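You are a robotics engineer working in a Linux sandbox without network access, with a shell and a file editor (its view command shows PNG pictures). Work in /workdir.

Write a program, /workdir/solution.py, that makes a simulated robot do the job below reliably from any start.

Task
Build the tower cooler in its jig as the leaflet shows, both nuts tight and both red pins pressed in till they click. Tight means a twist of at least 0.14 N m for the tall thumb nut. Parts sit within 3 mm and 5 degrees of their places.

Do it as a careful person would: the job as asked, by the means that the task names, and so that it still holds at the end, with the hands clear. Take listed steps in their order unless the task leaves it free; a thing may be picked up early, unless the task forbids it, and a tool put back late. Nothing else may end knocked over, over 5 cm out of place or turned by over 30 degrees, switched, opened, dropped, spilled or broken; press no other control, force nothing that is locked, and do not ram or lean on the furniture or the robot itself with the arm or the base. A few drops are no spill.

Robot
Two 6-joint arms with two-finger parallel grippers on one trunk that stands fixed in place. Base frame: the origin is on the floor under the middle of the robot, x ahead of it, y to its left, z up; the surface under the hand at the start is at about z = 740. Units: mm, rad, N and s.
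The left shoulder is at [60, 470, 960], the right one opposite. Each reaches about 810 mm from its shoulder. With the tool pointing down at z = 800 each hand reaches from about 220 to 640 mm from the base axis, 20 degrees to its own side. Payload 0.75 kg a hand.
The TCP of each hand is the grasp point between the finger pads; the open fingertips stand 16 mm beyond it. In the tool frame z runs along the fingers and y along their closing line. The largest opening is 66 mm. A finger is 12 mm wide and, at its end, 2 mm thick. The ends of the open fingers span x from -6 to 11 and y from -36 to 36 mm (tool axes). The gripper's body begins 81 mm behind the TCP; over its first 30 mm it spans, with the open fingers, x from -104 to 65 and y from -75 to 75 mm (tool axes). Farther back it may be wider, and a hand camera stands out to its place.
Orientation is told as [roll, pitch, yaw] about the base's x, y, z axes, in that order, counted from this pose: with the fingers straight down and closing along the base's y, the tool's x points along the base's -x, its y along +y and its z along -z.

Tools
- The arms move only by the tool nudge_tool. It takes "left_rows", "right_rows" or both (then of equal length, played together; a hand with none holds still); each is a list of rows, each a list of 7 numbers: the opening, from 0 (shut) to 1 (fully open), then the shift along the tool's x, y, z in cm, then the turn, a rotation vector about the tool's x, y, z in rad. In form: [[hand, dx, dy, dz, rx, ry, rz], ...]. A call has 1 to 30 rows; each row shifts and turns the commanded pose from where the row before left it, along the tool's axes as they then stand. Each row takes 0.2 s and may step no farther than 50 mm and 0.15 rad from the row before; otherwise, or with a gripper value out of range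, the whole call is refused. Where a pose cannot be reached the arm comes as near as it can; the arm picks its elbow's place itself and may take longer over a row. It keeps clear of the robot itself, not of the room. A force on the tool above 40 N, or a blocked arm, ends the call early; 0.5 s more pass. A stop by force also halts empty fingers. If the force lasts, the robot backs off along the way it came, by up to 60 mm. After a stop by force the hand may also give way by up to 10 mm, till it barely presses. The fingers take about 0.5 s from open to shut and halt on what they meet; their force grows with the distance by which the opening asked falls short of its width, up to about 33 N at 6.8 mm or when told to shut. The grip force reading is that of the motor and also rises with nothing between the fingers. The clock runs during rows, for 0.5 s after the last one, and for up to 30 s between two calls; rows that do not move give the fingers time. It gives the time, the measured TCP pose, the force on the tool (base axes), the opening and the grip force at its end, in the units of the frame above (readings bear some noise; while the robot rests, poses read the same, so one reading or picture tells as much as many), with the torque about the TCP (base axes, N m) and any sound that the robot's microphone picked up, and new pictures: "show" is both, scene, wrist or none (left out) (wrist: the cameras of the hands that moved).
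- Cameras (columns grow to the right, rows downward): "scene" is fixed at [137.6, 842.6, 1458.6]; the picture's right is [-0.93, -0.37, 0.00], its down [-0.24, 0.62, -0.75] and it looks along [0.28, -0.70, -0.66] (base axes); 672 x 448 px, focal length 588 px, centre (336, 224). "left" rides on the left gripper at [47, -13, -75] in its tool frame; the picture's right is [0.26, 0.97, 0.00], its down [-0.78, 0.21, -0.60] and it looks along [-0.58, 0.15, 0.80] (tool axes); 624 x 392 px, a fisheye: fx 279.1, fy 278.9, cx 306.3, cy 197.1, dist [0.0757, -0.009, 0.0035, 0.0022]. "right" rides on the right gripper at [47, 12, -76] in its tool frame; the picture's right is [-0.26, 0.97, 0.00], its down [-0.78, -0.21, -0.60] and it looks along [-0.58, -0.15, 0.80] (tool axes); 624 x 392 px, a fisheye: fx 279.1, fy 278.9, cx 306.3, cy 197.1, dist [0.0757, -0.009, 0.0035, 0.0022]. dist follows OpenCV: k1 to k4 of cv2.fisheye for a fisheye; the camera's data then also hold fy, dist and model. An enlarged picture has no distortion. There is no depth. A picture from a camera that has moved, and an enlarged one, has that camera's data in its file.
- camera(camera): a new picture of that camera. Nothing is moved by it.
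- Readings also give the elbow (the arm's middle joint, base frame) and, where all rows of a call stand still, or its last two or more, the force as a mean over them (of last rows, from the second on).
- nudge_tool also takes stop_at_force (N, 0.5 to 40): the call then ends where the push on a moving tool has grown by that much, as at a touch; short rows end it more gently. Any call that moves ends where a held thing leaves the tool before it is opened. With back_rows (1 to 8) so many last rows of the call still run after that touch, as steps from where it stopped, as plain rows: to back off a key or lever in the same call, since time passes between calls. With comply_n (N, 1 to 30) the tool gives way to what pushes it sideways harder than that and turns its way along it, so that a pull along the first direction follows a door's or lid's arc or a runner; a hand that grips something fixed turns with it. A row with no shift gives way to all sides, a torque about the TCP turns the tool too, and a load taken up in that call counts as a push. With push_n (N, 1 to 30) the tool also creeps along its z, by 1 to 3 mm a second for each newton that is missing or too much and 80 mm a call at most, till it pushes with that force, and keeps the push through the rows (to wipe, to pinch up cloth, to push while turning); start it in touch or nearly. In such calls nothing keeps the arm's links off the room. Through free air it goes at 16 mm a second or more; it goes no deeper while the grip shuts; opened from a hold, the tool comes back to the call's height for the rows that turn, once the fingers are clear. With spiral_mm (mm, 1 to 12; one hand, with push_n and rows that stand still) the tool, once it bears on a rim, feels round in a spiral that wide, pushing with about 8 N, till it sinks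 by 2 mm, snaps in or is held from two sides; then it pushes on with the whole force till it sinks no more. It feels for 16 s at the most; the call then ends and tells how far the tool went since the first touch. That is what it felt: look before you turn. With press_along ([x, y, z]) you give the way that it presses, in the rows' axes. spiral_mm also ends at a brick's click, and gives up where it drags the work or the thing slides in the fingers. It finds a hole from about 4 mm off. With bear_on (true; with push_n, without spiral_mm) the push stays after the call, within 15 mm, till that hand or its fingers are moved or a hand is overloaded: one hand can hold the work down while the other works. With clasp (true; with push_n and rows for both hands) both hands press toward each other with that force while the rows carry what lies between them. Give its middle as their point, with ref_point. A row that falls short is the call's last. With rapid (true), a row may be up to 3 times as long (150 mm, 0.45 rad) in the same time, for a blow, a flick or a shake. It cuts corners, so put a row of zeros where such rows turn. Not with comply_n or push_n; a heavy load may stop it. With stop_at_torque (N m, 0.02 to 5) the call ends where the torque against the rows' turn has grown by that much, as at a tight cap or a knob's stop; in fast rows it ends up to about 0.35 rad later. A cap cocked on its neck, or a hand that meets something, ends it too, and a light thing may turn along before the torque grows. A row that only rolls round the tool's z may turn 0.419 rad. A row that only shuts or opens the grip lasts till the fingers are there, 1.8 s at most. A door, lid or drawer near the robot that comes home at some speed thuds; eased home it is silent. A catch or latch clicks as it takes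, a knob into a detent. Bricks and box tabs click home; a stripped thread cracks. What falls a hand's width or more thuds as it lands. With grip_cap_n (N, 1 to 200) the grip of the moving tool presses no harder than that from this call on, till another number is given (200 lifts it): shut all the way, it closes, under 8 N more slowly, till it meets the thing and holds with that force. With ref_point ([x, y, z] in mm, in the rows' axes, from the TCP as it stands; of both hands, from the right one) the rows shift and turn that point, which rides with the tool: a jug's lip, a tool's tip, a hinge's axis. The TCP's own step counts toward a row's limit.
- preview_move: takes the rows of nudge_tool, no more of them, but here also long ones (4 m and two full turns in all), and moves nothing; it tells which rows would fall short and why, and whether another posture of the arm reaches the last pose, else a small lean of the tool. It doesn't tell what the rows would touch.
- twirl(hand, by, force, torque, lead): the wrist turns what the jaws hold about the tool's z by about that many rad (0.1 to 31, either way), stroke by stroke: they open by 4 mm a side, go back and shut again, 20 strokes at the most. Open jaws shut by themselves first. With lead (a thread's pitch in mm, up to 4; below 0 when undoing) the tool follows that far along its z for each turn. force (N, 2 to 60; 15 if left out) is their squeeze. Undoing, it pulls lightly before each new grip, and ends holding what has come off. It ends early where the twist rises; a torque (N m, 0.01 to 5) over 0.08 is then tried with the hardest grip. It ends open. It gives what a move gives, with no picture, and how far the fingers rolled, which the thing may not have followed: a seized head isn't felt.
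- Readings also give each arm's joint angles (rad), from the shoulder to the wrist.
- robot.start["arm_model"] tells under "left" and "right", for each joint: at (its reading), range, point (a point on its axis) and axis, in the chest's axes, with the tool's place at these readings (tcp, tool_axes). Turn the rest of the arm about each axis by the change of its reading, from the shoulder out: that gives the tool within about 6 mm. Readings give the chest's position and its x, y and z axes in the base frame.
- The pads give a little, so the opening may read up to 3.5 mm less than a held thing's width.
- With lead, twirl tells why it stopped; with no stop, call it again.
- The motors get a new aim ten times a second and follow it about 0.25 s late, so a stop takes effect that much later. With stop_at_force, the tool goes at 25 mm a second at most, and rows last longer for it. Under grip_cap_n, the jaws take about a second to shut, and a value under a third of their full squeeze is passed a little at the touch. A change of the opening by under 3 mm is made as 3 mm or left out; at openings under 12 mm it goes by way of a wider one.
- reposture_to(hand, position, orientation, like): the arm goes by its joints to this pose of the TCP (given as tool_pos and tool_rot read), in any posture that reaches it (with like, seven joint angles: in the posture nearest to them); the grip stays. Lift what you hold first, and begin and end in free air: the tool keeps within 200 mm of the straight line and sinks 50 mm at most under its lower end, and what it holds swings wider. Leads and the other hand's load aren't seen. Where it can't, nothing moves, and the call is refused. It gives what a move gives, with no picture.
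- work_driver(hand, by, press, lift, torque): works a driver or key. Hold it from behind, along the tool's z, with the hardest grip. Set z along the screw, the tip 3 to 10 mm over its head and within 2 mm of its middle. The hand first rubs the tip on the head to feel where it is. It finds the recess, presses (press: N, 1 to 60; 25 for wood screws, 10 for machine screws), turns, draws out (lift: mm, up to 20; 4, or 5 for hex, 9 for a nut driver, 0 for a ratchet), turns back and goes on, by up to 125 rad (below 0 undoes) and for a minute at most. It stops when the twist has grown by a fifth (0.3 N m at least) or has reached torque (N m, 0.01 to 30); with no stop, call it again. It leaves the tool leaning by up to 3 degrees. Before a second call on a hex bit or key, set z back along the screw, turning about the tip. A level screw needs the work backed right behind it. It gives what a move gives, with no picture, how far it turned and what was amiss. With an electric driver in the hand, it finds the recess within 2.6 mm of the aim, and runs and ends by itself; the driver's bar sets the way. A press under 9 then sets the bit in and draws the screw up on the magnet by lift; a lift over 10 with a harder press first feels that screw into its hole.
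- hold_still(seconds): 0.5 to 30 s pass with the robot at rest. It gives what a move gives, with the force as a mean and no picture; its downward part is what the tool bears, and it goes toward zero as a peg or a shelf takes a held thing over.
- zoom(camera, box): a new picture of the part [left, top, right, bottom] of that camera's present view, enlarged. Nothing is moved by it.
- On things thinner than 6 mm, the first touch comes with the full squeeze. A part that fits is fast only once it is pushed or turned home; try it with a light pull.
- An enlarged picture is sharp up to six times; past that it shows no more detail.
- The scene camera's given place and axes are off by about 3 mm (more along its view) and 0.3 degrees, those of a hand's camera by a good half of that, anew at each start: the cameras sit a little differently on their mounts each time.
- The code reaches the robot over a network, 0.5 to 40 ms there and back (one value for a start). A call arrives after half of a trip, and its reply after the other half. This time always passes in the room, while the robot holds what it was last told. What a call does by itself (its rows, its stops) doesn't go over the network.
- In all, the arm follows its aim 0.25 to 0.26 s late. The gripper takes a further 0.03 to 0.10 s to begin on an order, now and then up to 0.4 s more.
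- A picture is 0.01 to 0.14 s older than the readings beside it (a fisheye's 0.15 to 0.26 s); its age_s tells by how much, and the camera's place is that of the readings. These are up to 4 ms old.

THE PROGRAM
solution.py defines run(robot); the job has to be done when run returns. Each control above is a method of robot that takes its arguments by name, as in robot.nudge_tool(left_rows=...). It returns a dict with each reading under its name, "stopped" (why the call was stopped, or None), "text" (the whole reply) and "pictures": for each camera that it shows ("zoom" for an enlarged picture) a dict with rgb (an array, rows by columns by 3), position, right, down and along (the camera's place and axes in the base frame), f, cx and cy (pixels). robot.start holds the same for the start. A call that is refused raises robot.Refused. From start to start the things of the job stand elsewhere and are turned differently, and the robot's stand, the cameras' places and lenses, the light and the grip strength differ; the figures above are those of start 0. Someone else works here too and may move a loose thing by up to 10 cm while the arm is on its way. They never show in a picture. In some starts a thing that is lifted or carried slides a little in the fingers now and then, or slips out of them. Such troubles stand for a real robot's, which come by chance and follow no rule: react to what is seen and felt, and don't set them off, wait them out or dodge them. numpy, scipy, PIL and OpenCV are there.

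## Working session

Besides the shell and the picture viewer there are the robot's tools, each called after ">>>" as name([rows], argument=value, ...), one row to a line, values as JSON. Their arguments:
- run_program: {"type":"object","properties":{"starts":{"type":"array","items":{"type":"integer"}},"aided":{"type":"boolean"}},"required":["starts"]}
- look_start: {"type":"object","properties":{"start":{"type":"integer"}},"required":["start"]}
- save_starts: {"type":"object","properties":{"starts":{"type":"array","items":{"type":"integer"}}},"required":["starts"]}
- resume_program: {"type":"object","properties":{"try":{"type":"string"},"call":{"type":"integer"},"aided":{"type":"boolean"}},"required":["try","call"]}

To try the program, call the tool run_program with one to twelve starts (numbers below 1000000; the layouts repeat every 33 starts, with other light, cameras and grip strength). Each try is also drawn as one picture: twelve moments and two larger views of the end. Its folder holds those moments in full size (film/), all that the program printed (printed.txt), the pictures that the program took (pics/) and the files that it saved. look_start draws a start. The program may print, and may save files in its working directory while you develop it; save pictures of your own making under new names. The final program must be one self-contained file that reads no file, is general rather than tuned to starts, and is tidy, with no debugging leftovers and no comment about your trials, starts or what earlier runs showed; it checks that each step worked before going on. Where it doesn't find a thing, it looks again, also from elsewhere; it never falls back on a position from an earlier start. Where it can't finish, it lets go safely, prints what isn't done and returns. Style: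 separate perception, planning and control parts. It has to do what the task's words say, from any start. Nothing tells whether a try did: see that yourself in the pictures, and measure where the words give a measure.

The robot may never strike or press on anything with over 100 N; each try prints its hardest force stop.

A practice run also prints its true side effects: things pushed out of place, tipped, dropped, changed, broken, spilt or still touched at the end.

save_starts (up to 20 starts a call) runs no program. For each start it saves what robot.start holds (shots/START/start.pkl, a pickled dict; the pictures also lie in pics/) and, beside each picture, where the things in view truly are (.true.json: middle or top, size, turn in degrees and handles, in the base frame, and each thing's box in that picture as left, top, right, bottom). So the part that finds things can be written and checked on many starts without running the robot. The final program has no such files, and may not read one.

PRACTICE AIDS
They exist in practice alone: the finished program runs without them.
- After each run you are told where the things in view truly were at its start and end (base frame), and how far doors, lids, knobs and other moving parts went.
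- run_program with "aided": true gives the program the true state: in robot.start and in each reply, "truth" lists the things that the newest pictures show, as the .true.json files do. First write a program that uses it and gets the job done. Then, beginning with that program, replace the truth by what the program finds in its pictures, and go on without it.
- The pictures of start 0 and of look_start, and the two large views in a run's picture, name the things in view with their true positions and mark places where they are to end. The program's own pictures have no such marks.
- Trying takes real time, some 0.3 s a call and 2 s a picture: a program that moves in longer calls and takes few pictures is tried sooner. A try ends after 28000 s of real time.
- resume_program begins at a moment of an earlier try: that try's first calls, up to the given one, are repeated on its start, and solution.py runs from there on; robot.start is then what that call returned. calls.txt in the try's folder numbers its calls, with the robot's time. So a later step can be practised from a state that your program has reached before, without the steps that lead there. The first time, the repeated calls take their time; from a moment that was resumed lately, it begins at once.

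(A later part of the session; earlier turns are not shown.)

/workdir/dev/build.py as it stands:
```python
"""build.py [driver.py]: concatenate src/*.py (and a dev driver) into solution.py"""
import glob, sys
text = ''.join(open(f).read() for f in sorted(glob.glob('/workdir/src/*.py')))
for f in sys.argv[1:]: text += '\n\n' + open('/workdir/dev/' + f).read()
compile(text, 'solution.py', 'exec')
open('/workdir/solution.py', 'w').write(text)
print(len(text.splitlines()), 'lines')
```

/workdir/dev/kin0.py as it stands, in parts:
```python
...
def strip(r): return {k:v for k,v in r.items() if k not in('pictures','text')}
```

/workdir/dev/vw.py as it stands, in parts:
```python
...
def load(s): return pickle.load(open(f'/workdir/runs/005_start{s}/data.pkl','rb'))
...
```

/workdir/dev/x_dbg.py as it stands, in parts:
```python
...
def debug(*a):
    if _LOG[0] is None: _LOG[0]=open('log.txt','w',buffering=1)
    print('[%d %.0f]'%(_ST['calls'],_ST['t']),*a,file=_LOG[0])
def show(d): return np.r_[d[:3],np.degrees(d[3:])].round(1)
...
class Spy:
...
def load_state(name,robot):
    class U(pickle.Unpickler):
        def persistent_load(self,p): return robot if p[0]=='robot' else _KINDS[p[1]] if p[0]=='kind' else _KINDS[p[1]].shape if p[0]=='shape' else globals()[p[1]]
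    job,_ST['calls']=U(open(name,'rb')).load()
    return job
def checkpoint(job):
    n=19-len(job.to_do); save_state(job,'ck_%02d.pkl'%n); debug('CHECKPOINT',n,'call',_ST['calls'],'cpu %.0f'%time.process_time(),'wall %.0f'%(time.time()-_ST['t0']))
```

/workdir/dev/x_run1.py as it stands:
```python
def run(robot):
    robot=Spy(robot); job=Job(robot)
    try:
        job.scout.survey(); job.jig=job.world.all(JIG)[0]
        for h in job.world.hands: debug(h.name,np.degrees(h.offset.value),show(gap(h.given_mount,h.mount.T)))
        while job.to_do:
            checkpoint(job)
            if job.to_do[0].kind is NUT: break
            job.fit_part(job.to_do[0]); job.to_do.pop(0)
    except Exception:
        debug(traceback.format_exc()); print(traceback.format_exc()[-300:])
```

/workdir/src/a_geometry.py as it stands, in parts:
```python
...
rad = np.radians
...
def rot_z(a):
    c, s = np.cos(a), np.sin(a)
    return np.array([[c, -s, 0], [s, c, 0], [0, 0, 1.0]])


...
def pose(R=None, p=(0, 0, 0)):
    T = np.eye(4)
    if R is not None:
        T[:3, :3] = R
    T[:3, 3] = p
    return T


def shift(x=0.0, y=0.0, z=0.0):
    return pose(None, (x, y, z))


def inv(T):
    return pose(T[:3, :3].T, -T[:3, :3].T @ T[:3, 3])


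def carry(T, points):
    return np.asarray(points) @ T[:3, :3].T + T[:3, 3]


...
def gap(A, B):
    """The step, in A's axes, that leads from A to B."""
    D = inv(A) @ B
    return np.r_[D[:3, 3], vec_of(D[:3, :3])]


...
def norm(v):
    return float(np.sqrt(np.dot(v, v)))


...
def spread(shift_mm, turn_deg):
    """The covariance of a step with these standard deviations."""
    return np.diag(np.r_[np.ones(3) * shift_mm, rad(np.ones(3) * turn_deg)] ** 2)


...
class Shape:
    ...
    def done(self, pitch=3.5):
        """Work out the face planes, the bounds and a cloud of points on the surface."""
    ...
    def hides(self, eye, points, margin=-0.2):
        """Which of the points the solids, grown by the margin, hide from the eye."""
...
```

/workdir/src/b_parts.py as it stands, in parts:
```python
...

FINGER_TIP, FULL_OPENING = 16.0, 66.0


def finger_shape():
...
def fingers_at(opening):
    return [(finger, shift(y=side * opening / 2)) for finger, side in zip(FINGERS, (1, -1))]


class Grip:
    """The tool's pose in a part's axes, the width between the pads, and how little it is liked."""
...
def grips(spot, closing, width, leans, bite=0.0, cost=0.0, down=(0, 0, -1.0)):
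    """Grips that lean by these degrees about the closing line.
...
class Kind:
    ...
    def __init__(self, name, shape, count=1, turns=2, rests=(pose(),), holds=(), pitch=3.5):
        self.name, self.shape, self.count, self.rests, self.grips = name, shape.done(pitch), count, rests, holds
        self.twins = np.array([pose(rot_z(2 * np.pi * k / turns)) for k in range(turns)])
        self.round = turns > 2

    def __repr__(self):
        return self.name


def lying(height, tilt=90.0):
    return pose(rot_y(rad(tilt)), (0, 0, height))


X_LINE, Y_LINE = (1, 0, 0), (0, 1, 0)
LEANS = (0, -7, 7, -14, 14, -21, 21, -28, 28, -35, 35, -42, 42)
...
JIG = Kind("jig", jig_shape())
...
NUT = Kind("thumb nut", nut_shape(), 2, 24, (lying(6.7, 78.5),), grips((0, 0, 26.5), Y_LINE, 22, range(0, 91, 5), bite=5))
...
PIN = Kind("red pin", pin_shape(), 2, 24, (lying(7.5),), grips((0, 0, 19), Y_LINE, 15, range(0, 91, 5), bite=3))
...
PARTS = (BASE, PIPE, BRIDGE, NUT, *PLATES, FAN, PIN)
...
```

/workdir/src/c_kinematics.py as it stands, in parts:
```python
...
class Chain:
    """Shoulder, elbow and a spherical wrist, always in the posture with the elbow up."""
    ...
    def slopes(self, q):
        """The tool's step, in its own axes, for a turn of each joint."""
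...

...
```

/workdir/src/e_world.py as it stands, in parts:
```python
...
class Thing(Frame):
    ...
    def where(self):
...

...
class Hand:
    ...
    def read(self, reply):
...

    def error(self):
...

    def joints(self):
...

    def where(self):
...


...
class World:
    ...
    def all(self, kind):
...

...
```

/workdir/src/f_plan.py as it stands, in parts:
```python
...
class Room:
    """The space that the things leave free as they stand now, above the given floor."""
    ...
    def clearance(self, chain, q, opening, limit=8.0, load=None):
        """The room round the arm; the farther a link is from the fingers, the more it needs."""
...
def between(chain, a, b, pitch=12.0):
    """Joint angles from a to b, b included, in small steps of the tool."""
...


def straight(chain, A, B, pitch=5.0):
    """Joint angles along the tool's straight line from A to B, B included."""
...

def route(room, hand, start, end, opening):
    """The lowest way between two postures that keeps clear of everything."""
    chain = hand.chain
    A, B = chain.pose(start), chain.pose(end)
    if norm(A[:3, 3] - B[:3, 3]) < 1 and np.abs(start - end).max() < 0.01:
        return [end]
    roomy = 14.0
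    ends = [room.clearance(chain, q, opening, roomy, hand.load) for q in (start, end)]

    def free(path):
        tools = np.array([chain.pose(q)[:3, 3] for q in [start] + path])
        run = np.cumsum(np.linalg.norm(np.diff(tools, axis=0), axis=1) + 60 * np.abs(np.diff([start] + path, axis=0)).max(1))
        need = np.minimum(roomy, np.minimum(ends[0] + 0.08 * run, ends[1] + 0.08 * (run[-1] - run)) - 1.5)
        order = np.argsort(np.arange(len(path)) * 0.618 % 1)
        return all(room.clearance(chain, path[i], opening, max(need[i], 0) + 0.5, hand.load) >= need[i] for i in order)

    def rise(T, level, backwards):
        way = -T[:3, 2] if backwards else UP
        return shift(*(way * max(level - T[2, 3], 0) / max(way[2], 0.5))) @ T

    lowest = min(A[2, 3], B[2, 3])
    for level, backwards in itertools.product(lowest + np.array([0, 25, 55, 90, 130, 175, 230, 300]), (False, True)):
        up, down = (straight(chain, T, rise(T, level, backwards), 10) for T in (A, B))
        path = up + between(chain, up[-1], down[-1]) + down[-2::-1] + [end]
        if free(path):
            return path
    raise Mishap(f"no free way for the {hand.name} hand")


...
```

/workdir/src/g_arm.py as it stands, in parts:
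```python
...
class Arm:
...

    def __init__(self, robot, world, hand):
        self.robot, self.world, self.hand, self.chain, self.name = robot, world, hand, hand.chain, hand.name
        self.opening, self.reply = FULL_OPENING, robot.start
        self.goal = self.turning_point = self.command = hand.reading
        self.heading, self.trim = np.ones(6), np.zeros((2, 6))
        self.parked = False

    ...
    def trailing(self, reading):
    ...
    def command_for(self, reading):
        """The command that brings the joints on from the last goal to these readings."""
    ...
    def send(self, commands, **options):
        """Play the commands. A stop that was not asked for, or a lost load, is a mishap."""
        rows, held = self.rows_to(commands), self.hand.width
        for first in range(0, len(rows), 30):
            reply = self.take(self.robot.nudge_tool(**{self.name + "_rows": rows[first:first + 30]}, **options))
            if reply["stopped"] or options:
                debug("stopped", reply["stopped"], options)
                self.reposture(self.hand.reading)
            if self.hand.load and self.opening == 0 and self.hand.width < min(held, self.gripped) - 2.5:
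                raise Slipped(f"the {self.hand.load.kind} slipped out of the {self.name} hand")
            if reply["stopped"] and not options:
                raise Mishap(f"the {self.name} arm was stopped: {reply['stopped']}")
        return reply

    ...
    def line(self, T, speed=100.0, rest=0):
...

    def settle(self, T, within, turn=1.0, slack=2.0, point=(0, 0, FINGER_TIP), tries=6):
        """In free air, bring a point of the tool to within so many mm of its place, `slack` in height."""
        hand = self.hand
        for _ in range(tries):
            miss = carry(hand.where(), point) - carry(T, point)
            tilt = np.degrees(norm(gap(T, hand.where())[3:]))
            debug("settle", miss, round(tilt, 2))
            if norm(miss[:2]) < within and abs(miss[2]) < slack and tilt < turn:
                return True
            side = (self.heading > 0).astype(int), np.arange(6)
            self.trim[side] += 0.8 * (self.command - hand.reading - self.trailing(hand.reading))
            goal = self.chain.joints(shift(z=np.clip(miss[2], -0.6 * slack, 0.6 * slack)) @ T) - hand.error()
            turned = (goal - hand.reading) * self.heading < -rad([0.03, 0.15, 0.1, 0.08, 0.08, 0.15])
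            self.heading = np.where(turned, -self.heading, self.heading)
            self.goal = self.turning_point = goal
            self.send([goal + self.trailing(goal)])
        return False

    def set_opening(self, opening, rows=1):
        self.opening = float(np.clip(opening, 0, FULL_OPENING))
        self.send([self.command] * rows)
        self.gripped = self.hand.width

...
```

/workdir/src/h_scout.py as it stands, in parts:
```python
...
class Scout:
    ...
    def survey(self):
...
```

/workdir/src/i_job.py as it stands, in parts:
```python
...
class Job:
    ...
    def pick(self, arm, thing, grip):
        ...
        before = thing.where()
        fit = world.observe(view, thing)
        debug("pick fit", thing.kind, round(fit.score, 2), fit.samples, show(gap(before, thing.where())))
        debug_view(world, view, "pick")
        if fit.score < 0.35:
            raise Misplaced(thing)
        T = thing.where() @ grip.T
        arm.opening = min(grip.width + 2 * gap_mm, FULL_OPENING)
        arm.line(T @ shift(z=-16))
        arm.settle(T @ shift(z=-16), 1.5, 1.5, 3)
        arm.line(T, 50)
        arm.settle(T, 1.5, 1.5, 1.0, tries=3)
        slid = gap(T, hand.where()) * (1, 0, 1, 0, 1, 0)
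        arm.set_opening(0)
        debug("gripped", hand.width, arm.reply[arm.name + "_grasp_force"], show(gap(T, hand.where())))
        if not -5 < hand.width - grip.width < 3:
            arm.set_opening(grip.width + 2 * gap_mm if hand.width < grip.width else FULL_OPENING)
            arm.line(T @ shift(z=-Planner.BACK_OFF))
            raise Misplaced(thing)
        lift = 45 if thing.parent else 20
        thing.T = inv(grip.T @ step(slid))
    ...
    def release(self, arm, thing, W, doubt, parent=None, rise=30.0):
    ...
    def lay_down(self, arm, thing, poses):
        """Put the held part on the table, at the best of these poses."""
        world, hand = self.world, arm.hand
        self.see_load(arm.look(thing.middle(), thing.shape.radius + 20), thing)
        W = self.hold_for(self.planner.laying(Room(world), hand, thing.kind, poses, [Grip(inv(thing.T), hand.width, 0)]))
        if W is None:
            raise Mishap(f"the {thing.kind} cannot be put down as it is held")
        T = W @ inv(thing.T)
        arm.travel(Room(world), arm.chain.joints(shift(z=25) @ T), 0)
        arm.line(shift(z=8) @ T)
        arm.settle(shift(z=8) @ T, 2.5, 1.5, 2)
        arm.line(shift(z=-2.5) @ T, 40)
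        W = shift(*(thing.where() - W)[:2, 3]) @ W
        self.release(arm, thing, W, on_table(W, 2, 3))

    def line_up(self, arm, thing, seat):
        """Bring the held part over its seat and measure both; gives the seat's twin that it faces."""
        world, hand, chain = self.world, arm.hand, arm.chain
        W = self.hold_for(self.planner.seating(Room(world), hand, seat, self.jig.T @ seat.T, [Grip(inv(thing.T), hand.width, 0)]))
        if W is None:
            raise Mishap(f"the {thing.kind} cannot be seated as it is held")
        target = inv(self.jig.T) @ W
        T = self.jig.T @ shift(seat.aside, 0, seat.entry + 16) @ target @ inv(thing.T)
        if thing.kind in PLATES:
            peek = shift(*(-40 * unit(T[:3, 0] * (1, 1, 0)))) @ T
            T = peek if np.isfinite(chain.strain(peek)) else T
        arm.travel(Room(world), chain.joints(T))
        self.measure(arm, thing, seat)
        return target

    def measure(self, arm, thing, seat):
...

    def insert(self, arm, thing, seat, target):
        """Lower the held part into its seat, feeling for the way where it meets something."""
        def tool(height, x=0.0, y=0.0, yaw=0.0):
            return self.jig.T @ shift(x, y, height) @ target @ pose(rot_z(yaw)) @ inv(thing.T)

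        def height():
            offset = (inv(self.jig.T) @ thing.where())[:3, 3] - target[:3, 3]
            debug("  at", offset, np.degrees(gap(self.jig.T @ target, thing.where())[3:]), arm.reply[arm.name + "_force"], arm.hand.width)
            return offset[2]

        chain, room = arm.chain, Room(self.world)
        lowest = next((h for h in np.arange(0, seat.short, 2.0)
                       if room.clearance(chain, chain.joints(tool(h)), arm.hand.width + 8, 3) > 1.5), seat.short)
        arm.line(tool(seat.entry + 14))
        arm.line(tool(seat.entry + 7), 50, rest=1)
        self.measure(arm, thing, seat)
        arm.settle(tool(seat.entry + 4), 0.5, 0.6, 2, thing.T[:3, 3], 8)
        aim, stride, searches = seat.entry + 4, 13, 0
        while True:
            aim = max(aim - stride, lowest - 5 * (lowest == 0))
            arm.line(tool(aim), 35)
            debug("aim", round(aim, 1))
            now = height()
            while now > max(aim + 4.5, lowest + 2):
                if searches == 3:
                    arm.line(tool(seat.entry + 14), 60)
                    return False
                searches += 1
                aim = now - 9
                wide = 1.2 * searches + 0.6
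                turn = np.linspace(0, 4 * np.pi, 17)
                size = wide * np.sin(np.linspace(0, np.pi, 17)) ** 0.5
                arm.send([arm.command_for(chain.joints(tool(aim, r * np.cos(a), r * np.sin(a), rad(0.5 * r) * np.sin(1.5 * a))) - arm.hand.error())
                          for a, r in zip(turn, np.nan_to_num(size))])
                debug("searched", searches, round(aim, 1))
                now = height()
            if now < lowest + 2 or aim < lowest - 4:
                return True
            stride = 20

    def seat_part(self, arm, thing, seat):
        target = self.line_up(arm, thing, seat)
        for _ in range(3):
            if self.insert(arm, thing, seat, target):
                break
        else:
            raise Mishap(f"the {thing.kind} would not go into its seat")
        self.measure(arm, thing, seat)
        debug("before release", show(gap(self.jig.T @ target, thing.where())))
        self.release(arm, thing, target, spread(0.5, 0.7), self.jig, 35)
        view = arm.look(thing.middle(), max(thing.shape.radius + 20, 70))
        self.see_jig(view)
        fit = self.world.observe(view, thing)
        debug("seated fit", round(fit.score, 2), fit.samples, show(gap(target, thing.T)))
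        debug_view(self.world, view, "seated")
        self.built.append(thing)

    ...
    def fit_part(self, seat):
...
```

```bash
cd /workdir; python3 - <<'E'
import re
def sub(f,a,b,n=1):
    s=open(f).read(); assert a in s,(f,a); open(f,'w').write(s.replace(a,b,n))
# visibility
sub('src/b_parts.py','''        self.round = turns > 2

''','''        self.round = turns > 2
        self.foot = self.shape.cloud[self.shape.cloud[:, 2] < 12][::3]
        self.grips = [Grip(grip.T, grip.width, grip.cost + 8 * self.hidden_in(grip) ** 3) for grip in holds]

    def hidden_in(self, grip):
        """How much of the part's foot the fingers hide from the hand's camera."""
        seen = [np.any([finger.hides(carry(inv(U), eye), carry(inv(grip.T @ U), self.foot), 1.0)
                        for finger, U in fingers_at(grip.width)], axis=0) for eye in CAMERA_PLACES]
        return np.mean(seen)

''')
sub('src/b_parts.py','''self.name, self.shape, self.count, self.rests, self.grips = name, shape.done(pitch), count, rests, holds''','''self.name, self.shape, self.count, self.rests = name, shape.done(pitch), count, rests''')
sub('src/b_parts.py','''FINGER_TIP, FULL_OPENING = 16.0, 66.0
''','''FINGER_TIP, FULL_OPENING = 16.0, 66.0
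CAMERA_PLACES = ((47.0, 12.5, -75.5), (47.0, -12.5, -75.5))
''')
# route
sub('src/f_plan.py','''    def free(path):''','''    def free(path, widening):''')
sub('src/f_plan.py','''ends[0] + 0.08 * run, ends[1] + 0.08 * (run[-1] - run)) - 1.5)''','''ends[0] + widening * run, ends[1] + widening * (run[-1] - run)) - 1.5)''')
sub('src/f_plan.py','''    for level, backwards in itertools.product(lowest + np.array([0, 25, 55, 90, 130, 175, 230, 300]), (False, True)):
        up, down = (straight(chain, T, rise(T, level, backwards), 10) for T in (A, B))
        path = up + between(chain, up[-1], down[-1]) + down[-2::-1] + [end]
        if free(path):
            return path
''','''    levels = lowest + np.array([0, 25, 55, 90, 130, 175, 230, 300])
    for widening, level, backwards in itertools.product((0.08, 0.02, -0.03), levels, (False, True)):
        up, down = (straight(chain, T, rise(T, level, backwards), 10) for T in (A, B))
        path = up + between(chain, up[-1], down[-1]) + down[-2::-1] + [end]
        if free(path, widening):
            return path
''')
sub('src/f_plan.py','''        order = np.argsort(np.arange(len(path)) * 0.618 % 1)''','''        need = np.maximum(need, min(*ends, 3.5) - 1.5)
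        order = np.argsort(np.arange(len(path)) * 0.618 % 1)''')
s=open('src/g_arm.py').read()
a=s.index('    def settle('); b=s.index('    def set_opening(')
s=s[:a]+'''    def creep(self, T):
        """One short step to T."""
        self.send([self.command_for(self.chain.joints(T) - self.hand.error())])

    def learn(self):
        """In free air, take up part of what the joints fell short by."""
        self.trim[(self.heading > 0).astype(int), np.arange(6)] += 0.55 * (self.goal - self.hand.reading)

    def ease(self, poses):
        """Go through the poses in free air, one call each, and get nearer to each than to the last."""
        for T in poses:
            self.learn()
            self.creep(T)
            debug("  eased", show(gap(T, self.hand.where())), self.hand.where()[:3, 3] - T[:3, 3])

    def press(self, poses, forces):
        """Go through poses that the tool is about at, and push with these forces (base axes)."""
        commands = []
        for T, force in zip(poses, forces):
            self.goal = self.turning_point = self.chain.joints(T) - self.hand.error()
            torques = self.chain.slopes(self.goal)[:3].T @ (force @ T[:3, :3]) / 1000
            commands.append(self.goal + self.trailing(self.goal) + torques / self.STIFFNESS)
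        return self.send(commands)

'''+s[b:]
s=s.replace('''    def __init__(self, robot, world, hand):
        self.robot, self.world''','''    STIFFNESS = np.array([80.0, 450, 350, 20, 60, 20])

    def __init__(self, robot, world, hand):
        self.robot, self.world''')
s=s.replace('''            if reply["stopped"] or options:
                debug(''','''            debug_arm(self)
            if reply["stopped"] or options:
                debug(''')
open('src/g_arm.py','w').write(s)
s=open('src/i_job.py').read()
s=s.replace('''        arm.line(T @ shift(z=-16))
        arm.settle(T @ shift(z=-16), 1.5, 1.5, 3)
        arm.line(T, 50)
        arm.settle(T, 1.5, 1.5, 1.0, tries=3)
''','''        arm.line(T @ shift(z=-28))
        arm.ease([T @ shift(z=-back) for back in (20, 12, 5, 0)])
''')
s=s.replace('''        arm.line(shift(z=8) @ T)
        arm.settle(shift(z=8) @ T, 2.5, 1.5, 2)
        arm.line(shift(z=-2.5) @ T, 40)
''','''        arm.ease([shift(z=height) @ T for height in (15, 6, -2)])
''')
s=s.replace("seat.entry + 16) @ target","seat.entry + 28) @ target")
a=s.index('    def insert('); b=s.index('    def seat_part(')
s=s[:a]+'''    def insert(self, arm, thing, seat, target):
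        """Lower the held part into its seat, feeling for the way where it meets something."""
        def tool(height, x=0.0, y=0.0, yaw=0.0):
            return self.jig.T @ shift(x, y, height) @ target @ pose(rot_z(yaw)) @ inv(thing.T)

        def offset():
            found = (inv(self.jig.T) @ thing.where())[:3, 3] - target[:3, 3]
            debug("  at", found, np.degrees(gap(self.jig.T @ target, thing.where())[3:]), arm.reply[arm.name + "_force"], arm.hand.width)
            return found

        chain, room = arm.chain, Room(self.world)
        lowest = next((h for h in np.arange(0, seat.short, 2.0)
                       if room.clearance(chain, chain.joints(tool(h)), arm.hand.width + 8, 3) > 1.5), seat.short)
        arm.line(tool(seat.entry + 22), 80)
        arm.ease([tool(seat.entry + 16), tool(seat.entry + 11)])
        self.measure(arm, thing, seat)
        arm.ease([tool(seat.entry + 7)])
        for aim in seat.entry + np.array([4, 3.4, 2.8, 2.2, 1.6]):
            arm.ease([tool(aim)])
            now = offset()
            if norm(now[:2]) < 0.8 or now[2] < seat.entry + 1:
                break
        now, rubs = now[2], 0
        lag = now - aim
        while now > lowest + (lowest > 0):
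            aim -= min(4.5 if now > seat.entry - 6 or now < 16 else 8, now - lowest + 2 * (lowest == 0))
            arm.creep(tool(aim))
            now = offset()[2]
            while now - aim - lag > 3:
                if now < lowest + 1.5:
                    return True
                if rubs == 3:
                    arm.line(tool(seat.entry + 30), 60)
                    return now < lowest + 3
                rubs += 1
                turn = np.linspace(0, 4 * np.pi, 13)
                size = np.abs(np.sin(turn / 4)) ** 0.5 * rubs
                arm.press([tool(now - lag, r * np.cos(a), r * np.sin(a), rad(0.6 * r) * np.sin(1.5 * a)) for a, r in zip(turn, size)],
                          [np.array([0.5 * r * np.cos(a), 0.5 * r * np.sin(a), -2.5 - 1.5 * rubs]) for a, r in zip(turn, size)])
                debug("rubbed", rubs)
                before, now = now, offset()[2]
                if now < before - 1.5:
                    aim = now - lag - 1
        return True

'''+s[b:]
s=s.replace("self.release(arm, thing, target, spread(0.5, 0.7), self.jig, 35)","self.release(arm, thing, target, spread((1, 1, 2), 1.5), self.jig, 35)")
open('src/i_job.py','w').write(s)
s=open('dev/x_dbg.py').read()
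s+='''
_ARM=[]
def debug_arm(a):
    _ARM.append((_ST['calls'],a.name,a.command.copy(),a.goal.copy(),a.hand.reading.copy(),a.heading.copy(),a.trailing(a.goal),a.reply[a.name+'_force'],a.reply[a.name+'_torque'],a.hand.load and a.hand.load.kind.name))
def begin(robot):
    """A fresh job, or the one named in resume.txt when the robot's clock has run."""
    if robot.start.get('t',0)>1:
        job=load_state(open('/workdir/resume.txt').read().strip(),robot); debug('RESUMED',len(job.to_do))
        for a in job.arms: a.reply=dict(a.reply,**robot.start)
        return job,False
    return Job(robot),True
def finish():
    pickle.dump(_ARM,open('arm.pkl','wb'))
'''
open('dev/x_dbg.py','w').write(s)
open('dev/x_run1.py','w').write('''def run(robot):
    robot=Spy(robot); job,fresh=begin(robot)
    try:
        if fresh:
            job.scout.survey(); job.jig=job.world.all(JIG)[0]
            for h in job.world.hands: debug(h.name,np.degrees(h.offset.value),show(gap(h.given_mount,h.mount.T)))
        while job.to_do:
            checkpoint(job)
            if job.to_do[0].kind is NUT: break
            job.fit_part(job.to_do[0]); job.to_do.pop(0)
    except Exception as e:
        debug(traceback.format_exc()); print(repr(e))
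    finish()
''')
E
cat dev/lib.py | head -20; cd dev; python3 -c "
import time; t=time.time()
from lib import *
print(time.time()-t)
for k in PARTS: print(k,[round(g.cost,1) for g in k.grips[:26]] if k is not NUT and k is not PIN else [round(g.cost,1) for g in k.grips])"
```

```text
import glob, os, pickle, sys, time
os.environ['OPENBLAS_NUM_THREADS']='1'
for _f in sorted(glob.glob('/workdir/src/*.py')): exec(compile(open(_f).read(),_f,'exec'))
np.set_printoptions(precision=2,suppress=True,linewidth=200)
def mont(ims,n,fn,scale=1):
    H=max(i.shape[0] for i in ims); W=max(i.shape[1] for i in ims)
    ims=[np.pad(i,((0,H-i.shape[0]),(0,W-i.shape[1]),(0,0))) for i in ims]
    while len(ims)%n: ims.append(ims[0]*0)
    m=np.vstack([np.hstack(ims[i:i+n]) for i in range(0,len(ims),n)])
    if scale!=1: m=cv2.resize(m,None,fx=scale,fy=scale,interpolation=cv2.INTER_AREA if scale<1 else cv2.INTER_CUBIC)
    cv2.imwrite(fn,m[...,::-1])
def gam(im,g=0.6): return (255*(im/255.)**g).astype('u1')
def campose(p): 
    R=np.array([p['right'],p['down'],p['along']]).T; u,_,v=np.linalg.svd(R); return pose(u@v,p['position'])
def draw(im,view,shape,T,others=(),col=(255,0,255),k=1):
    P,uv,n,_=edge_samples(view,shape,T,others,count=1500,pitch=4/k)
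    for u in (uv+.5)*k-.5:
        x,y=int(round(u[0])),int(round(u[1])); im[y,x]=col
    return im
def load5(s): return pickle.load(open(f'/workdir/runs/005_start{s}/data.pkl','rb'))
0.7483391761779785
base [np.float64(0.2), np.float64(0.2), np.float64(0.2), np.float64(0.2), np.float64(0.2), np.float64(0.2), np.float64(0.1), np.float64(0.2), np.float64(0.2), np.float64(0.1), np.float64(0.1), np.float64(0.2), np.float64(0.2), np.float64(0.1), np.float64(0.0), np.float64(0.2), np.float64(0.2), np.float64(0.1), np.float64(0.0), np.float64(0.3), np.float64(0.2), np.float64(0.0), np.float64(0.0), np.float64(0.3), np.float64(0.3), np.float64(0.0)]
heat pipe [np.float64(0.0), np.float64(0.0), np.float64(0.0), np.float64(0.0), np.float64(0.0), np.float64(0.0), np.float64(0.0), np.float64(0.0), np.float64(0.0), np.float64(0.0), np.float64(0.0), np.float64(5.1), np.float64(3.4), np.float64(0.0), np.float64(0.0), np.float64(8.0), np.float64(8.0), np.float64(0.0), np.float64(0.0), np.float64(8.0), np.float64(8.0), np.float64(0.0), np.float64(0.0), np.float64(8.0), np.float64(8.0), np.float64(0.0)]
bridge [np.float64(0.2), np.float64(0.2), np.float64(0.1), np.float64(0.3), np.float64(0.3), np.float64(0.1), np.float64(0.0), np.float64(0.4), np.float64(0.4), np.float64(0.0), np.float64(0.0), np.float64(0.6), np.float64(0.6), np.float64(0.0), np.float64(0.0), np.float64(0.9), np.float64(0.9), np.float64(0.0), np.float64(0.0), np.float64(1.3), np.float64(1.2), np.float64(0.0), np.float64(0.0), np.float64(1.7), np.float64(1.7), np.float64(0.0)]
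thumb nut [np.float64(0.0), np.float64(0.0), np.float64(0.0), np.float64(0.0), np.float64(0.0), np.float64(0.0), np.float64(0.0), np.float64(0.0), np.float64(0.0), np.float64(0.0), np.float64(0.0), np.float64(0.0), np.float64(0.0), np.float64(0.0), np.float64(0.0), np.float64(0.0), np.float64(0.0), np.float64(0.0), np.float64(0.0), np.float64(0.0), np.float64(0.0), np.float64(0.0), np.float64(0.0), np.float64(0.0), np.float64(0.0), np.float64(0.0), np.float64(0.0), np.float64(0.0), np.float64(0.0), np.float64(0.0), np.float64(0.0), np.float64(0.0), np.float64(0.0), np.float64(0.0), np.float64(0.0), np.float64(0.0), np.float64(0.0), np.float64(0.0)]
copper pack [np.float64(0.0), np.float64(0.0), np.float64(0.0), np.float64(0.0), np.float64(0.0), np.float64(0.0), np.float64(0.0), np.float64(0.0), np.float64(0.0), np.float64(0.0), np.float64(0.0), np.float64(0.0), np.float64(0.0), np.float64(0.0), np.float64(0.0), np.float64(0.0), np.float64(0.0), np.float64(0.0), np.float64(0.0), np.float64(0.0), np.float64(0.0), np.float64(0.0), np.float64(0.0), np.float64(0.0), np.float64(0.0), np.float64(0.0)]
aluminium pack [np.float64(0.0), np.float64(0.0), np.float64(0.0), np.float64(0.0), np.float64(0.0), np.float64(0.0), np.float64(0.0), np.float64(0.0), np.float64(0.0), np.float64(0.0), np.float64(0.0), np.float64(0.0), np.float64(0.0), np.float64(0.0), np.float64(0.0), np.float64(0.0), np.float64(0.0), np.float64(0.0), np.float64(0.0), np.float64(0.0), np.float64(0.0), np.float64(0.0), np.float64(0.0), np.float64(0.0), np.float64(0.0), np.float64(0.0)]
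cover [np.float64(0.0), np.float64(0.0), np.float64(0.0), np.float64(0.0), np.float64(0.0), np.float64(0.0), np.float64(0.0), np.float64(0.0), np.float64(0.0), np.float64(0.0), np.float64(0.0), np.float64(0.0), np.float64(0.0), np.float64(0.0), np.float64(0.0), np.float64(0.0), np.float64(0.0), np.float64(0.0), np.float64(0.0), np.float64(0.0), np.float64(0.0), np.float64(0.0), np.float64(0.0), np.float64(0.0), np.float64(0.0), np.float64(0.0)]
fan [np.float64(0.1), np.float64(0.1), np.float64(0.0), np.float64(0.3), np.float64(0.2), np.float64(0.0), np.float64(0.0), np.float64(0.5), np.float64(0.5), np.float64(0.0), np.float64(0.0), np.float64(1.2), np.float64(1.0), np.float64(0.0), np.float64(0.0), np.float64(2.1), np.float64(2.1), np.float64(0.0), np.float64(0.0), np.float64(3.4), np.float64(3.3), np.float64(0.0), np.float64(0.0), np.float64(5.0), np.float64(5.1), np.float64(0.0)]
red pin [np.float64(0.1), np.float64(0.1), np.float64(0.1), np.float64(0.1), np.float64(0.2), np.float64(0.1), np.float64(0.5), np.float64(0.0), np.float64(0.5), np.float64(0.0), np.float64(0.5), np.float64(0.0), np.float64(0.5), np.float64(0.0), np.float64(1.0), np.float64(0.0), np.float64(1.0), np.float64(0.0), np.float64(1.7), np.float64(0.0), np.float64(1.7), np.float64(0.0), np.float64(1.7), np.float64(0.0), np.float64(4.1), np.float64(0.0), np.float64(4.1), np.float64(0.0), np.float64(4.1), np.float64(0.0), np.float64(4.1), np.float64(0.0), np.float64(4.1), np.float64(0.0), np.float64(4.1), np.float64(0.0), np.float64(4.1), np.float64(0.0)]
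```

```bash
cd /workdir; sed -i 's/8 \* self.hidden_in(grip) \*\* 3/8 * self.hidden_in(grip) ** 2/' src/b_parts.py; python3 dev/build.py x_dbg.py x_run1.py
```

```text
2058 lines
```

>>> run_program(starts=[1,5,7])

```text
start 1: the program ran to its end; ended at 263 s after 215 calls; force stops 0; side effects: none; picture: runs/009_start1/film.png
truly, at the start (base frame, mm): grooved base middle [289.0, -195.0, 755.0], turned -3.0 degrees; u-shaped heat pipe middle [493.0, -300.0, 799.0], turned -90.0 degrees; u-shaped heat pipe middle [531.0, -300.0, 799.0], turned -90.0 degrees; u-shaped heat pipe middle [567.0, -300.0, 799.0], turned -90.0 degrees; clamp bridge middle [315.0, -365.0, 758.0], turned 145.0 degrees; copper fin pack middle [438.0, 250.0, 744.0], turned -63.0 degrees; copper fin pack middle [349.0, 41.0, 744.0], turned 127.0 degrees; aluminium fin pack middle [321.0, 248.0, 744.0], turned 11.0 degrees; aluminium fin pack middle [650.0, 197.0, 744.0], turned 143.0 degrees; aluminium fin pack middle [583.0, 29.0, 744.0], turned 38.0 degrees; aluminium fin pack middle [480.0, 78.0, 744.0], turned 78.0 degrees; aluminium fin pack middle [617.0, -100.0, 744.0], turned 99.0 degrees; top cover middle [593.0, 351.0, 748.0], turned -63.0 degrees; clip-on fan middle [466.0, -579.0, 781.0], turned 67.0 degrees; clip-on fan middle [695.0, -503.0, 781.0], turned -107.0 degrees; tall thumb nut middle [403.0, -221.0, 751.0], turned -96.0 degrees
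truly, at the end (base frame, mm): grooved base middle [460.0, -100.0, 763.0], turned 90.0 degrees; u-shaped heat pipe middle [460.0, -100.0, 811.0], turned 90.0 degrees; u-shaped heat pipe middle [444.0, -100.0, 811.0], turned 90.0 degrees; u-shaped heat pipe middle [476.0, -100.0, 811.0], turned -90.0 degrees; clamp bridge middle [459.0, -100.0, 770.0], turned 90.0 degrees; copper fin pack middle [438.0, 250.0, 744.0], turned -63.0 degrees; copper fin pack middle [349.0, 41.0, 744.0], turned 127.0 degrees; aluminium fin pack middle [321.0, 248.0, 744.0], turned 11.0 degrees; aluminium fin pack middle [650.0, 197.0, 744.0], turned 143.0 degrees; aluminium fin pack middle [583.0, 29.0, 744.0], turned 38.0 degrees; aluminium fin pack middle [480.0, 78.0, 744.0], turned 78.0 degrees; aluminium fin pack middle [617.0, -100.0, 744.0], turned 99.0 degrees; top cover middle [593.0, 351.0, 748.0], turned -63.0 degrees; clip-on fan middle [466.0, -579.0, 781.0], turned 67.0 degrees; clip-on fan middle [695.0, -503.0, 781.0], turned -107.0 degrees; tall thumb nut middle [403.0, -221.0, 751.0], turned -96.0 degrees
the bridge is not where it was

start 5: the program ran to its end; ended at 264 s after 207 calls; force stops 0; side effects: none; picture: runs/009_start5/film.png
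truly, at the start (base frame, mm): grooved base middle [349.0, -86.0, 755.0], turned 50.0 degrees; u-shaped heat pipe middle [493.0, -200.0, 799.0], turned -90.0 degrees; u-shaped heat pipe middle [531.0, -200.0, 799.0], turned -90.0 degrees; u-shaped heat pipe middle [567.0, -200.0, 799.0], turned -90.0 degrees; clamp bridge middle [312.0, -321.0, 758.0], turned 6.0 degrees; copper fin pack middle [598.0, 189.0, 744.0], turned 24.0 degrees; copper fin pack middle [480.0, 232.0, 744.0], turned -128.0 degrees; aluminium fin pack middle [335.0, 430.0, 744.0], turned 130.0 degrees; aluminium fin pack middle [321.0, 63.0, 744.0], turned -88.0 degrees; aluminium fin pack middle [483.0, 366.0, 744.0], turned -55.0 degrees; aluminium fin pack middle [670.0, 343.0, 744.0], turned -61.0 degrees; aluminium fin pack middle [614.0, -21.0, 744.0], turned 138.0 degrees; top cover middle [425.0, 132.0, 748.0], turned 171.0 degrees; clip-on fan middle [487.0, -115.0, 781.0], turned -112.0 degrees; clip-on fan middle [606.0, -384.0, 781.0], turned 136.0 degrees; tall thumb nut middle [504.0, -521.0, 751.0], turned -137.0 degrees
truly, at the end (base frame, mm): grooved base middle [460.0, 0.0, 763.0], turned 90.0 degrees; u-shaped heat pipe middle [445.0, 0.0, 811.0], turned -90.0 degrees; u-shaped heat pipe middle [461.0, 0.0, 811.0], turned -90.0 degrees; u-shaped heat pipe middle [477.0, 0.0, 811.0], turned -90.0 degrees; clamp bridge middle [460.0, 0.0, 770.0], turned -90.0 degrees; copper fin pack middle [598.0, 189.0, 744.0], turned 24.0 degrees; copper fin pack middle [480.0, 232.0, 744.0], turned -128.0 degrees; aluminium fin pack middle [335.0, 430.0, 744.0], turned 130.0 degrees; aluminium fin pack middle [321.0, 63.0, 744.0], turned -88.0 degrees; aluminium fin pack middle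 [483.0, 366.0, 744.0], turned -55.0 degrees; aluminium fin pack middle [670.0, 343.0, 744.0], turned -61.0 degrees; aluminium fin pack middle [614.0, -21.0, 744.0], turned 138.0 degrees; top cover middle [425.0, 132.0, 748.0], turned 171.0 degrees; clip-on fan middle [487.0, -115.0, 781.0], turned -112.0 degrees; clip-on fan middle [606.0, -384.0, 781.0], turned 136.0 degrees; tall thumb nut middle [504.0, -521.0, 751.0], turned -137.0 degrees

start 7: the program ran to its end; ended at 364 s after 250 calls; force stops 0; side effects: none; picture: runs/009_start7/film.png
truly, at the start (base frame, mm): grooved base middle [341.0, -130.0, 755.0], turned -88.0 degrees; u-shaped heat pipe middle [443.0, -200.0, 799.0], turned -90.0 degrees; u-shaped heat pipe middle [481.0, -200.0, 799.0], turned -90.0 degrees; u-shaped heat pipe middle [517.0, -200.0, 799.0], turned -90.0 degrees; clamp bridge middle [304.0, -193.0, 758.0], turned -83.0 degrees; copper fin pack middle [514.0, 349.0, 744.0], turned -83.0 degrees; copper fin pack middle [388.0, 117.0, 744.0], turned 20.0 degrees; aluminium fin pack middle [242.0, 165.0, 744.0], turned -56.0 degrees; aluminium fin pack middle [234.0, 30.0, 744.0], turned -61.0 degrees; aluminium fin pack middle [343.0, 407.0, 744.0], turned -18.0 degrees; aluminium fin pack middle [413.0, 231.0, 744.0], turned 37.0 degrees; aluminium fin pack middle [275.0, 289.0, 744.0], turned -152.0 degrees; top cover middle [535.0, 195.0, 748.0], turned 103.0 degrees; clip-on fan middle [363.0, -493.0, 781.0], turned 65.0 degrees; clip-on fan middle [673.0, -373.0, 781.0], turned -29.0 degrees; tall thumb nut middle [427.0, -332.0, 751.0], turned 121.0 degrees
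truly, at the end (base frame, mm): grooved base middle [410.0, 0.0, 763.0], turned 90.0 degrees; u-shaped heat pipe middle [394.0, 0.0, 811.0], turned -90.0 degrees; u-shaped heat pipe middle [411.0, 0.0, 811.0], turned -90.0 degrees; u-shaped heat pipe middle [427.0, 0.0, 811.0], turned -90.0 degrees; clamp bridge middle [410.0, 0.0, 770.0], turned 90.0 degrees; copper fin pack middle [514.0, 349.0, 744.0], turned -83.0 degrees; copper fin pack middle [388.0, 117.0, 744.0], turned 20.0 degrees; aluminium fin pack middle [242.0, 165.0, 744.0], turned -56.0 degrees; aluminium fin pack middle [234.0, 30.0, 744.0], turned -61.0 degrees; aluminium fin pack middle [343.0, 407.0, 744.0], turned -18.0 degrees; aluminium fin pack middle [413.0, 231.0, 744.0], turned 37.0 degrees; aluminium fin pack middle [275.0, 289.0, 744.0], turned -152.0 degrees; top cover middle [535.0, 195.0, 748.0], turned 103.0 degrees; clip-on fan middle [363.0, -493.0, 781.0], turned 65.0 degrees; clip-on fan middle [673.0, -373.0, 781.0], turned -29.0 degrees; tall thumb nut middle [427.0, -332.0, 751.0], turned 121.0 degrees
```

```bash
cd /workdir; for s in 1 5 7; do echo == $s; dev/lg 009 $s | grep -e seated -e rubbed -e "before rel" -e MOVE -e "pick fit" -e gripped -e CHECKPOINT.5; done; dev/lg 009 5 | sed -n '/CHECKPOINT 4/,$p'
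```

```text
== 1
[37 58] MOVE base [ 288.68 -195.9 754.98] right direct 0.6 lean 0.0
[39 70] pick fit base 0.61 500 [ 1.6 -1.6 -0. 0. 0. -0.2]
[45 75] gripped 51.8 24.6 [-0.3 0.2 0.1 -0. 0.1 0.1]
[59 94] rubbed 1
[61 97] rubbed 2
[63 101] rubbed 3
[76 113] rubbed 1
[80 118] rubbed 2
[83 120] before release [-0.1 -0.1 1.1 -1. -0. 0.1]
[86 123] seated fit 0.73 500 [-0.3 -0.4 0.8 -0.8 0. 0.1]
[86 123] MOVE heat pipe [ 566.43 -299.59 798.61] right direct 0.0 lean 0.0
[88 127] pick fit heat pipe 0.68 228 [-0.6 0.1 -0.1 0. 1.2 -0.1]
[94 132] gripped 4.6 25.3 [ 0.4 -0.3 1.8 -0.1 0.2 -0.1]
[112 145] before release [-0.3 0.3 -0.1 0.2 0.4 -0.2]
[115 147] seated fit 0.8 165 [ 0.3 0.4 -2.4 0.2 -1.1 0.3]
[115 147] MOVE heat pipe [ 493.02 -300.08 798.57] right direct 0.0 lean 0.0
[117 150] pick fit heat pipe 0.67 255 [ 1.1 -0.1 -0. -0.2 -0.8 -0.1]
[123 154] gripped 4.6 24.8 [ 0.2 -0.8 0.9 0.2 -0.1 -0.1]
[139 174] rubbed 1
[142 175] before release [ 1.6 -0.3 -0.2 0.5 -0.7 -1. ]
[145 178] seated fit 0.81 210 [ 0.6 -0.4 3.7 -0.4 0.5 -0.4]
[145 178] MOVE heat pipe [ 530.15 -299.56 798.62] right direct 0.3 lean 7.0
[147 184] pick fit heat pipe 0.71 209 [ 0.2 0.1 -0. 0. 1.3 -0.2]
[153 189] gripped 4.6 25.2 [ 1.3 -0.1 1. -0. 0.5 -0. ]
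[168 208] rubbed 1
[171 212] rubbed 2
[173 213] before release [0.2 0.2 2.2 0.5 0.5 0.1]
[176 215] seated fit 0.74 116 [ 0.6 -0.4 0. -0.3 -0.3 0.1]
[176 215] MOVE bridge [ 315.56 -364.27 757.85] right direct 1.1 lean 0.0
[179 223] pick fit bridge 0.69 500 [ 0.7 -1.6 -0. 0.1 -0. 0. ]
[185 228] gripped 0.0 19.8 [ 0.1 -0.2 1. 0. 0.1 0.1]
[189 234] MOVE bridge [ 272.15 -404.61 757.88] right direct 1.1 lean 14.0
[192 243] pick fit bridge 0.83 500 [-0.5 -1.3 0. 0. 0. -0.1]
[198 248] gripped 43.5 24.2 [ 0.3 -0.3 -0. 0.3 0. -0.1]
[212 260] before release [ 1.4 0.3 12.7 -0.2 -0. -0.1]
[215 263] seated fit 0.64 496 [-0.2 0.4 0.9 -0.7 0.5 0.3]
[215 263] CHECKPOINT 5 call 215 cpu 17 wall 300
== 5
[47 97] MOVE base [346.21 -89.43 755.03] right direct 2.2 lean 14.0
[49 101] pick fit base 0.76 500 [ 2.1 -0.1 -0. -0. -0. 0.5]
[55 106] gripped 51.8 32.8 [-0.8 0.6 -0.2 -0.1 -0.1 -0.3]
[66 117] rubbed 1
[68 121] rubbed 2
[70 125] rubbed 3
[85 139] rubbed 1
[88 144] rubbed 2
[90 147] rubbed 3
[93 150] before release [ 4.7 0.3 59.6 -0.2 -0.8 0.3]
[96 152] seated fit 0.76 500 [ 0.2 -0.2 0.6 0.5 0.3 -0.1]
[96 152] MOVE heat pipe [ 564.08 -203.78 798.59] right direct 0.8 lean 21.0
[98 156] pick fit heat pipe 0.82 295 [-0.8 0. -0.1 -0. 1.2 -0.2]
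[104 161] gripped 4.6 32.7 [-0.5 0.4 0.9 0. -0.1 0.2]
[121 174] before release [ 0. 0.4 -0.4 0.2 0.7 0.1]
[124 176] seated fit 0.87 288 [-0.3 0.2 0.1 0.1 -0.2 -0. ]
[124 176] MOVE heat pipe [ 527.2 -203.8 798.53] right direct 0.4 lean 14.0
[126 179] pick fit heat pipe 0.77 285 [ 0.1 0.1 -0.1 -0. 1.3 -0.3]
[132 184] gripped 4.6 32.6 [-0.8 -0.8 0. -0. -0.1 -0.1]
[144 196] rubbed 1
[147 201] rubbed 2
[149 202] before release [ 0.1 -0.4 -0.3 0.1 -1. 0. ]
[152 204] seated fit 0.84 276 [-1. -0.6 1.1 0.2 -0.2 -0.1]
[152 204] MOVE heat pipe [ 490.03 -203.39 798.44] right direct 0.5 lean 14.0
[154 210] pick fit heat pipe 0.68 213 [ 0.8 -0. 0. 0.1 -1. -0.1]
[160 215] gripped 4.6 33.1 [ 0.2 -0.5 0.9 -0. 0.1 0.1]
[175 230] rubbed 1
[178 231] before release [-1.9 0.2 -0.3 -0.3 2.2 0.3]
[181 234] seated fit 0.83 155 [-0.9 0.7 4.9 0.3 0. -0.3]
[181 234] MOVE bridge [ 310.81 -324.1 757.85] right direct 2.3 lean 14.0
[183 240] pick fit bridge 0.74 500 [-0.7 -0.7 -0. 0.1 -0. 0.2]
[189 246] gripped 43.2 32.9 [-0.6 -0.1 0.3 0. 0. -0.2]
[201 260] rubbed 1
[204 261] before release [-1. 0.6 11.3 0.8 -0.1 0.1]
[207 264] seated fit 0.61 500 [-0.3 0.1 0.2 0.9 -0.3 -0.1]
[207 264] CHECKPOINT 5 call 207 cpu 19 wall 307
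== 7
[72 153] MOVE base [ 338.25 -129.18 755.01] right direct 1.3 lean 7.0
[75 160] pick fit base 0.71 500 [-0.6 1.2 -0. -0. -0. -0.4]
[81 165] gripped 51.8 33.5 [-0. 0.3 -0.1 0.1 0.1 0.1]
[94 182] rubbed 1
[96 186] rubbed 2
[99 190] rubbed 3
[117 203] before release [ 0.4 -0.3 1.1 -0.4 -0.2 0. ]
[120 206] seated fit 0.76 500 [ 0.2 -0.3 0.6 0.1 0.1 0. ]
[120 206] MOVE heat pipe [ 515.94 -197.12 798.56] right direct 0.1 lean 7.0
[122 210] pick fit heat pipe 0.75 241 [-0.8 -0. -0. 0. 0.9 0.2]
[128 214] gripped 4.5 32.9 [-0.3 -1. 1.1 0. -0.1 0.3]
[140 227] rubbed 1
[142 231] rubbed 2
[144 235] rubbed 3
[147 237] before release [ 0.3 -0.9 57.2 -0.1 -0.2 0. ]
[150 239] seated fit 0.78 224 [-0.7 0.2 0. 0. 0.8 0. ]
[150 239] MOVE heat pipe [ 478.29 -198.98 798.6 ] right direct 0.1 lean 7.0
[152 245] pick fit heat pipe 0.67 217 [ 0. -0.3 -0. -0.1 1.4 0.4]
[158 250] gripped 4.5 32.9 [ 0.5 0.2 0.7 -0.1 -0. 0.2]
[171 264] rubbed 1
[176 267] before release [ 2.7 0.1 -2.2 -0.6 -4. 0.5]
[179 270] seated fit 0.77 177 [-0.7 1. 4.6 0.3 -0.3 -0.5]
[179 270] MOVE heat pipe [ 441.48 -199.35 798.65] right direct 0.3 lean 7.0
[181 273] pick fit heat pipe 0.72 226 [ 0.8 -0.2 -0. -0.2 -0.8 0. ]
[187 278] gripped 4.5 33.1 [-0.2 0.4 0.6 0.2 0.2 -0. ]
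[205 292] before release [-1.6 0.8 -1.3 0. 1.2 -0.3]
[208 296] seated fit 0.76 174 [-0.7 1. 3.8 0.4 -0.6 -0.7]
[222 333] MOVE bridge [ 302.53 -191.93 757.9 ] right direct 1.1 lean 14.0
[224 338] pick fit bridge 0.71 500 [-1.5 0.8 0. 0. -0. -0. ]
[230 343] gripped 43.4 32.8 [-0.5 0.3 0.6 0. -0. 0. ]
[244 361] rubbed 1
[247 362] before release [ 1.4 1.1 12. 0.6 -0.2 0.3]
[250 364] seated fit 0.52 487 [-0.6 0.5 0.5 0.1 -0.4 0.3]
[250 364] CHECKPOINT 5 call 250 cpu 23 wall 384
[181 234] CHECKPOINT 4 call 181 cpu 17 wall 276
[181 234] MOVE bridge [ 310.81 -324.1 757.85] right direct 2.3 lean 14.0
[183 240] pick fit bridge 0.74 500 [-0.7 -0.7 -0. 0.1 -0. 0.2]
[185 242] eased [-0.7 1.5 -1.2 -0.2 -0.4 0.1] [0.8 1.6 0.94]
[186 243] eased [-0.5 0.4 -0.2 -0.1 -0.2 -0. ] [0.46 0.4 0.13]
[187 243] eased [-0. 0.1 -0.6 0.1 0. -0.1] [0.17 0.12 0.54]
[188 244] eased [-0.7 -0.3 -0.1 0. 0. -0.2] [ 0.72 -0.2 -0.12]
[189 246] gripped 43.2 32.9 [-0.6 -0.1 0.3 0. 0. -0.2]
[192 251] load fit 0.61 500 [ 0.5 0.2 0.7 0.3 -1.2 0.1]
[192 251] jig fit 0.64 440 [456.58 -3.65 740.35]
[194 253] eased [-1.6 -0.5 3.7 0.1 -0.4 -0.1] [-0.5 -0.69 -3.97]
[195 253] eased [-0.1 0.3 0.8 -0. -0.2 -0.1] [ 0.25 0.04 -0.79]
[196 253] load fit 0.65 500 [ 0. 0. -0. -0. -0. 0.]
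[196 253] jig fit 0.62 469 [456.65 -3.58 740.35]
[197 254] eased [-0.5 0.2 0.2 -0. -0.4 -0. ] [ 0.16 -0.41 -0.3 ]
[198 255] eased [-0.7 -0.5 3.6 -0.1 -0. -0.1] [-0.57 0.14 -3.66]
[198 255] at [-0.51 0.14 26.83] [-0.01 -0.07 0.09] [2.0, 2.7, 0.5] 43.2
[199 256] at [-1.36 -0.51 22.55] [-0.06 -0. 0.17] [-0.2, -0.6, -1.0] 43.2
[200 257] at [-0.75 0.24 21.06] [ 0.18 -0.27 0.21] [0.3, 1.8, -0.7] 43.2
[201 260] rubbed 1
[201 260] at [-1.92 -2.41 14.34] [-0.75 0.21 0.24] [-1.9, -2.0, -1.1] 43.2
[202 260] at [-0.82 -0.71 13.61] [-0.33 -0.06 0.16] [0.8, -0.6, 0.5] 43.2
[203 261] at [-1.22 -0.62 11.5 ] [-0.33 0.01 0.25] [-0.5, -0.9, 1.5] 43.2
[204 261] load fit 0.67 500 [ 0.2 0. -0. 0.1 -1.1 -0. ]
[204 261] jig fit 0.5 422 [456.62 -3.6 740.35]
[204 261] before release [-1. 0.6 11.3 0.8 -0.1 0.1]
[207 264] jig fit 0.56 500 [456.63 -3.59 740.35]
[207 264] seated fit 0.61 500 [-0.3 0.1 0.2 0.9 -0.3 -0.1]
[207 264] CHECKPOINT 5 call 207 cpu 19 wall 307
```

```bash
cd /workdir/dev; cat > k1.py <<'E'
from lib import *
import sys,glob
R=[]
for f in sys.argv[1:]:
  for g in glob.glob(f'../runs/{f}*/arm.pkl'):
    for n,h,c,goal,q,hd,tr,F,M,load in pickle.load(open(g,'rb')):
        ch=Chain(h); T=ch.pose(q); J=ch.slopes(q)
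        tau=J[:3].T@(np.array(F)@T[:3,:3])/1000+J[3:].T@(np.array(M)@T[:3,:3])
        R.append(np.r_[c-q,tau,hd,tr,norm(F)])
R=np.array(R); print(len(R))
for j in range(6):
    for s in (1,-1):
        m=(R[:,12+j]==s); x=R[m,j]; y=-R[m,6+j]
        A=np.c_[x,np.ones(len(x))]; k=np.linalg.lstsq(A,y,rcond=None)[0]
        lo=m&(R[:,24]<4)
        print(j+1,s,m.sum(),'k',k.round(2),'res',np.std(A@k-y).round(3),'tau sd',y.std().round(2),'lag free',np.degrees(np.percentile(R[lo,j],[10,50,90])).round(2),'model',np.degrees(np.median(R[lo,18+j])).round(2))
E
python3 k1.py 009
```

```text
514
1 1 208 k [4.02 0.06] res 0.395 tau sd 0.4 lag free [-0.15  0.02  0.19] model 0.11
1 -1 306 k [ 3.61 -0.07] res 0.341 tau sd 0.34 lag free [-0.32 -0.15  0.04] model -0.12
2 1 413 k [26.3   0.28] res 1.219 tau sd 1.25 lag free [-0.95 -0.42  0.02] model -0.38
2 -1 101 k [29.99  0.6 ] res 0.693 tau sd 0.81 lag free [-2.94 -2.42 -1.15] model -2.4
3 1 390 k [39.58  0.28] res 0.947 tau sd 1.02 lag free [-0.51 -0.05  0.33] model -0.1
3 -1 124 k [ 7.99 -1.07] res 0.745 tau sd 0.76 lag free [-1.13 -0.77 -0.4 ] model -0.6
4 1 241 k [ 9.04 -0.01] res 0.14 tau sd 0.14 lag free [-0.14  0.13  0.41] model 0.11
4 -1 273 k [ 0.69 -0.  ] res 0.125 tau sd 0.13 lag free [-0.42 -0.12  0.08] model -0.11
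5 1 98 k [-7.55 -0.12] res 0.804 tau sd 0.81 lag free [-0.04  0.27  0.64] model 0.12
5 -1 416 k [-4.74 -0.15] res 0.597 tau sd 0.6 lag free [-0.61 -0.13  0.21] model -0.2
6 1 275 k [-0.02  0.  ] res 0.027 tau sd 0.03 lag free [-0.27  0.04  0.39] model 0.08
6 -1 239 k [ 0.03 -0.  ] res 0.025 tau sd 0.03 lag free [-0.51 -0.21  0.07] model -0.15
```

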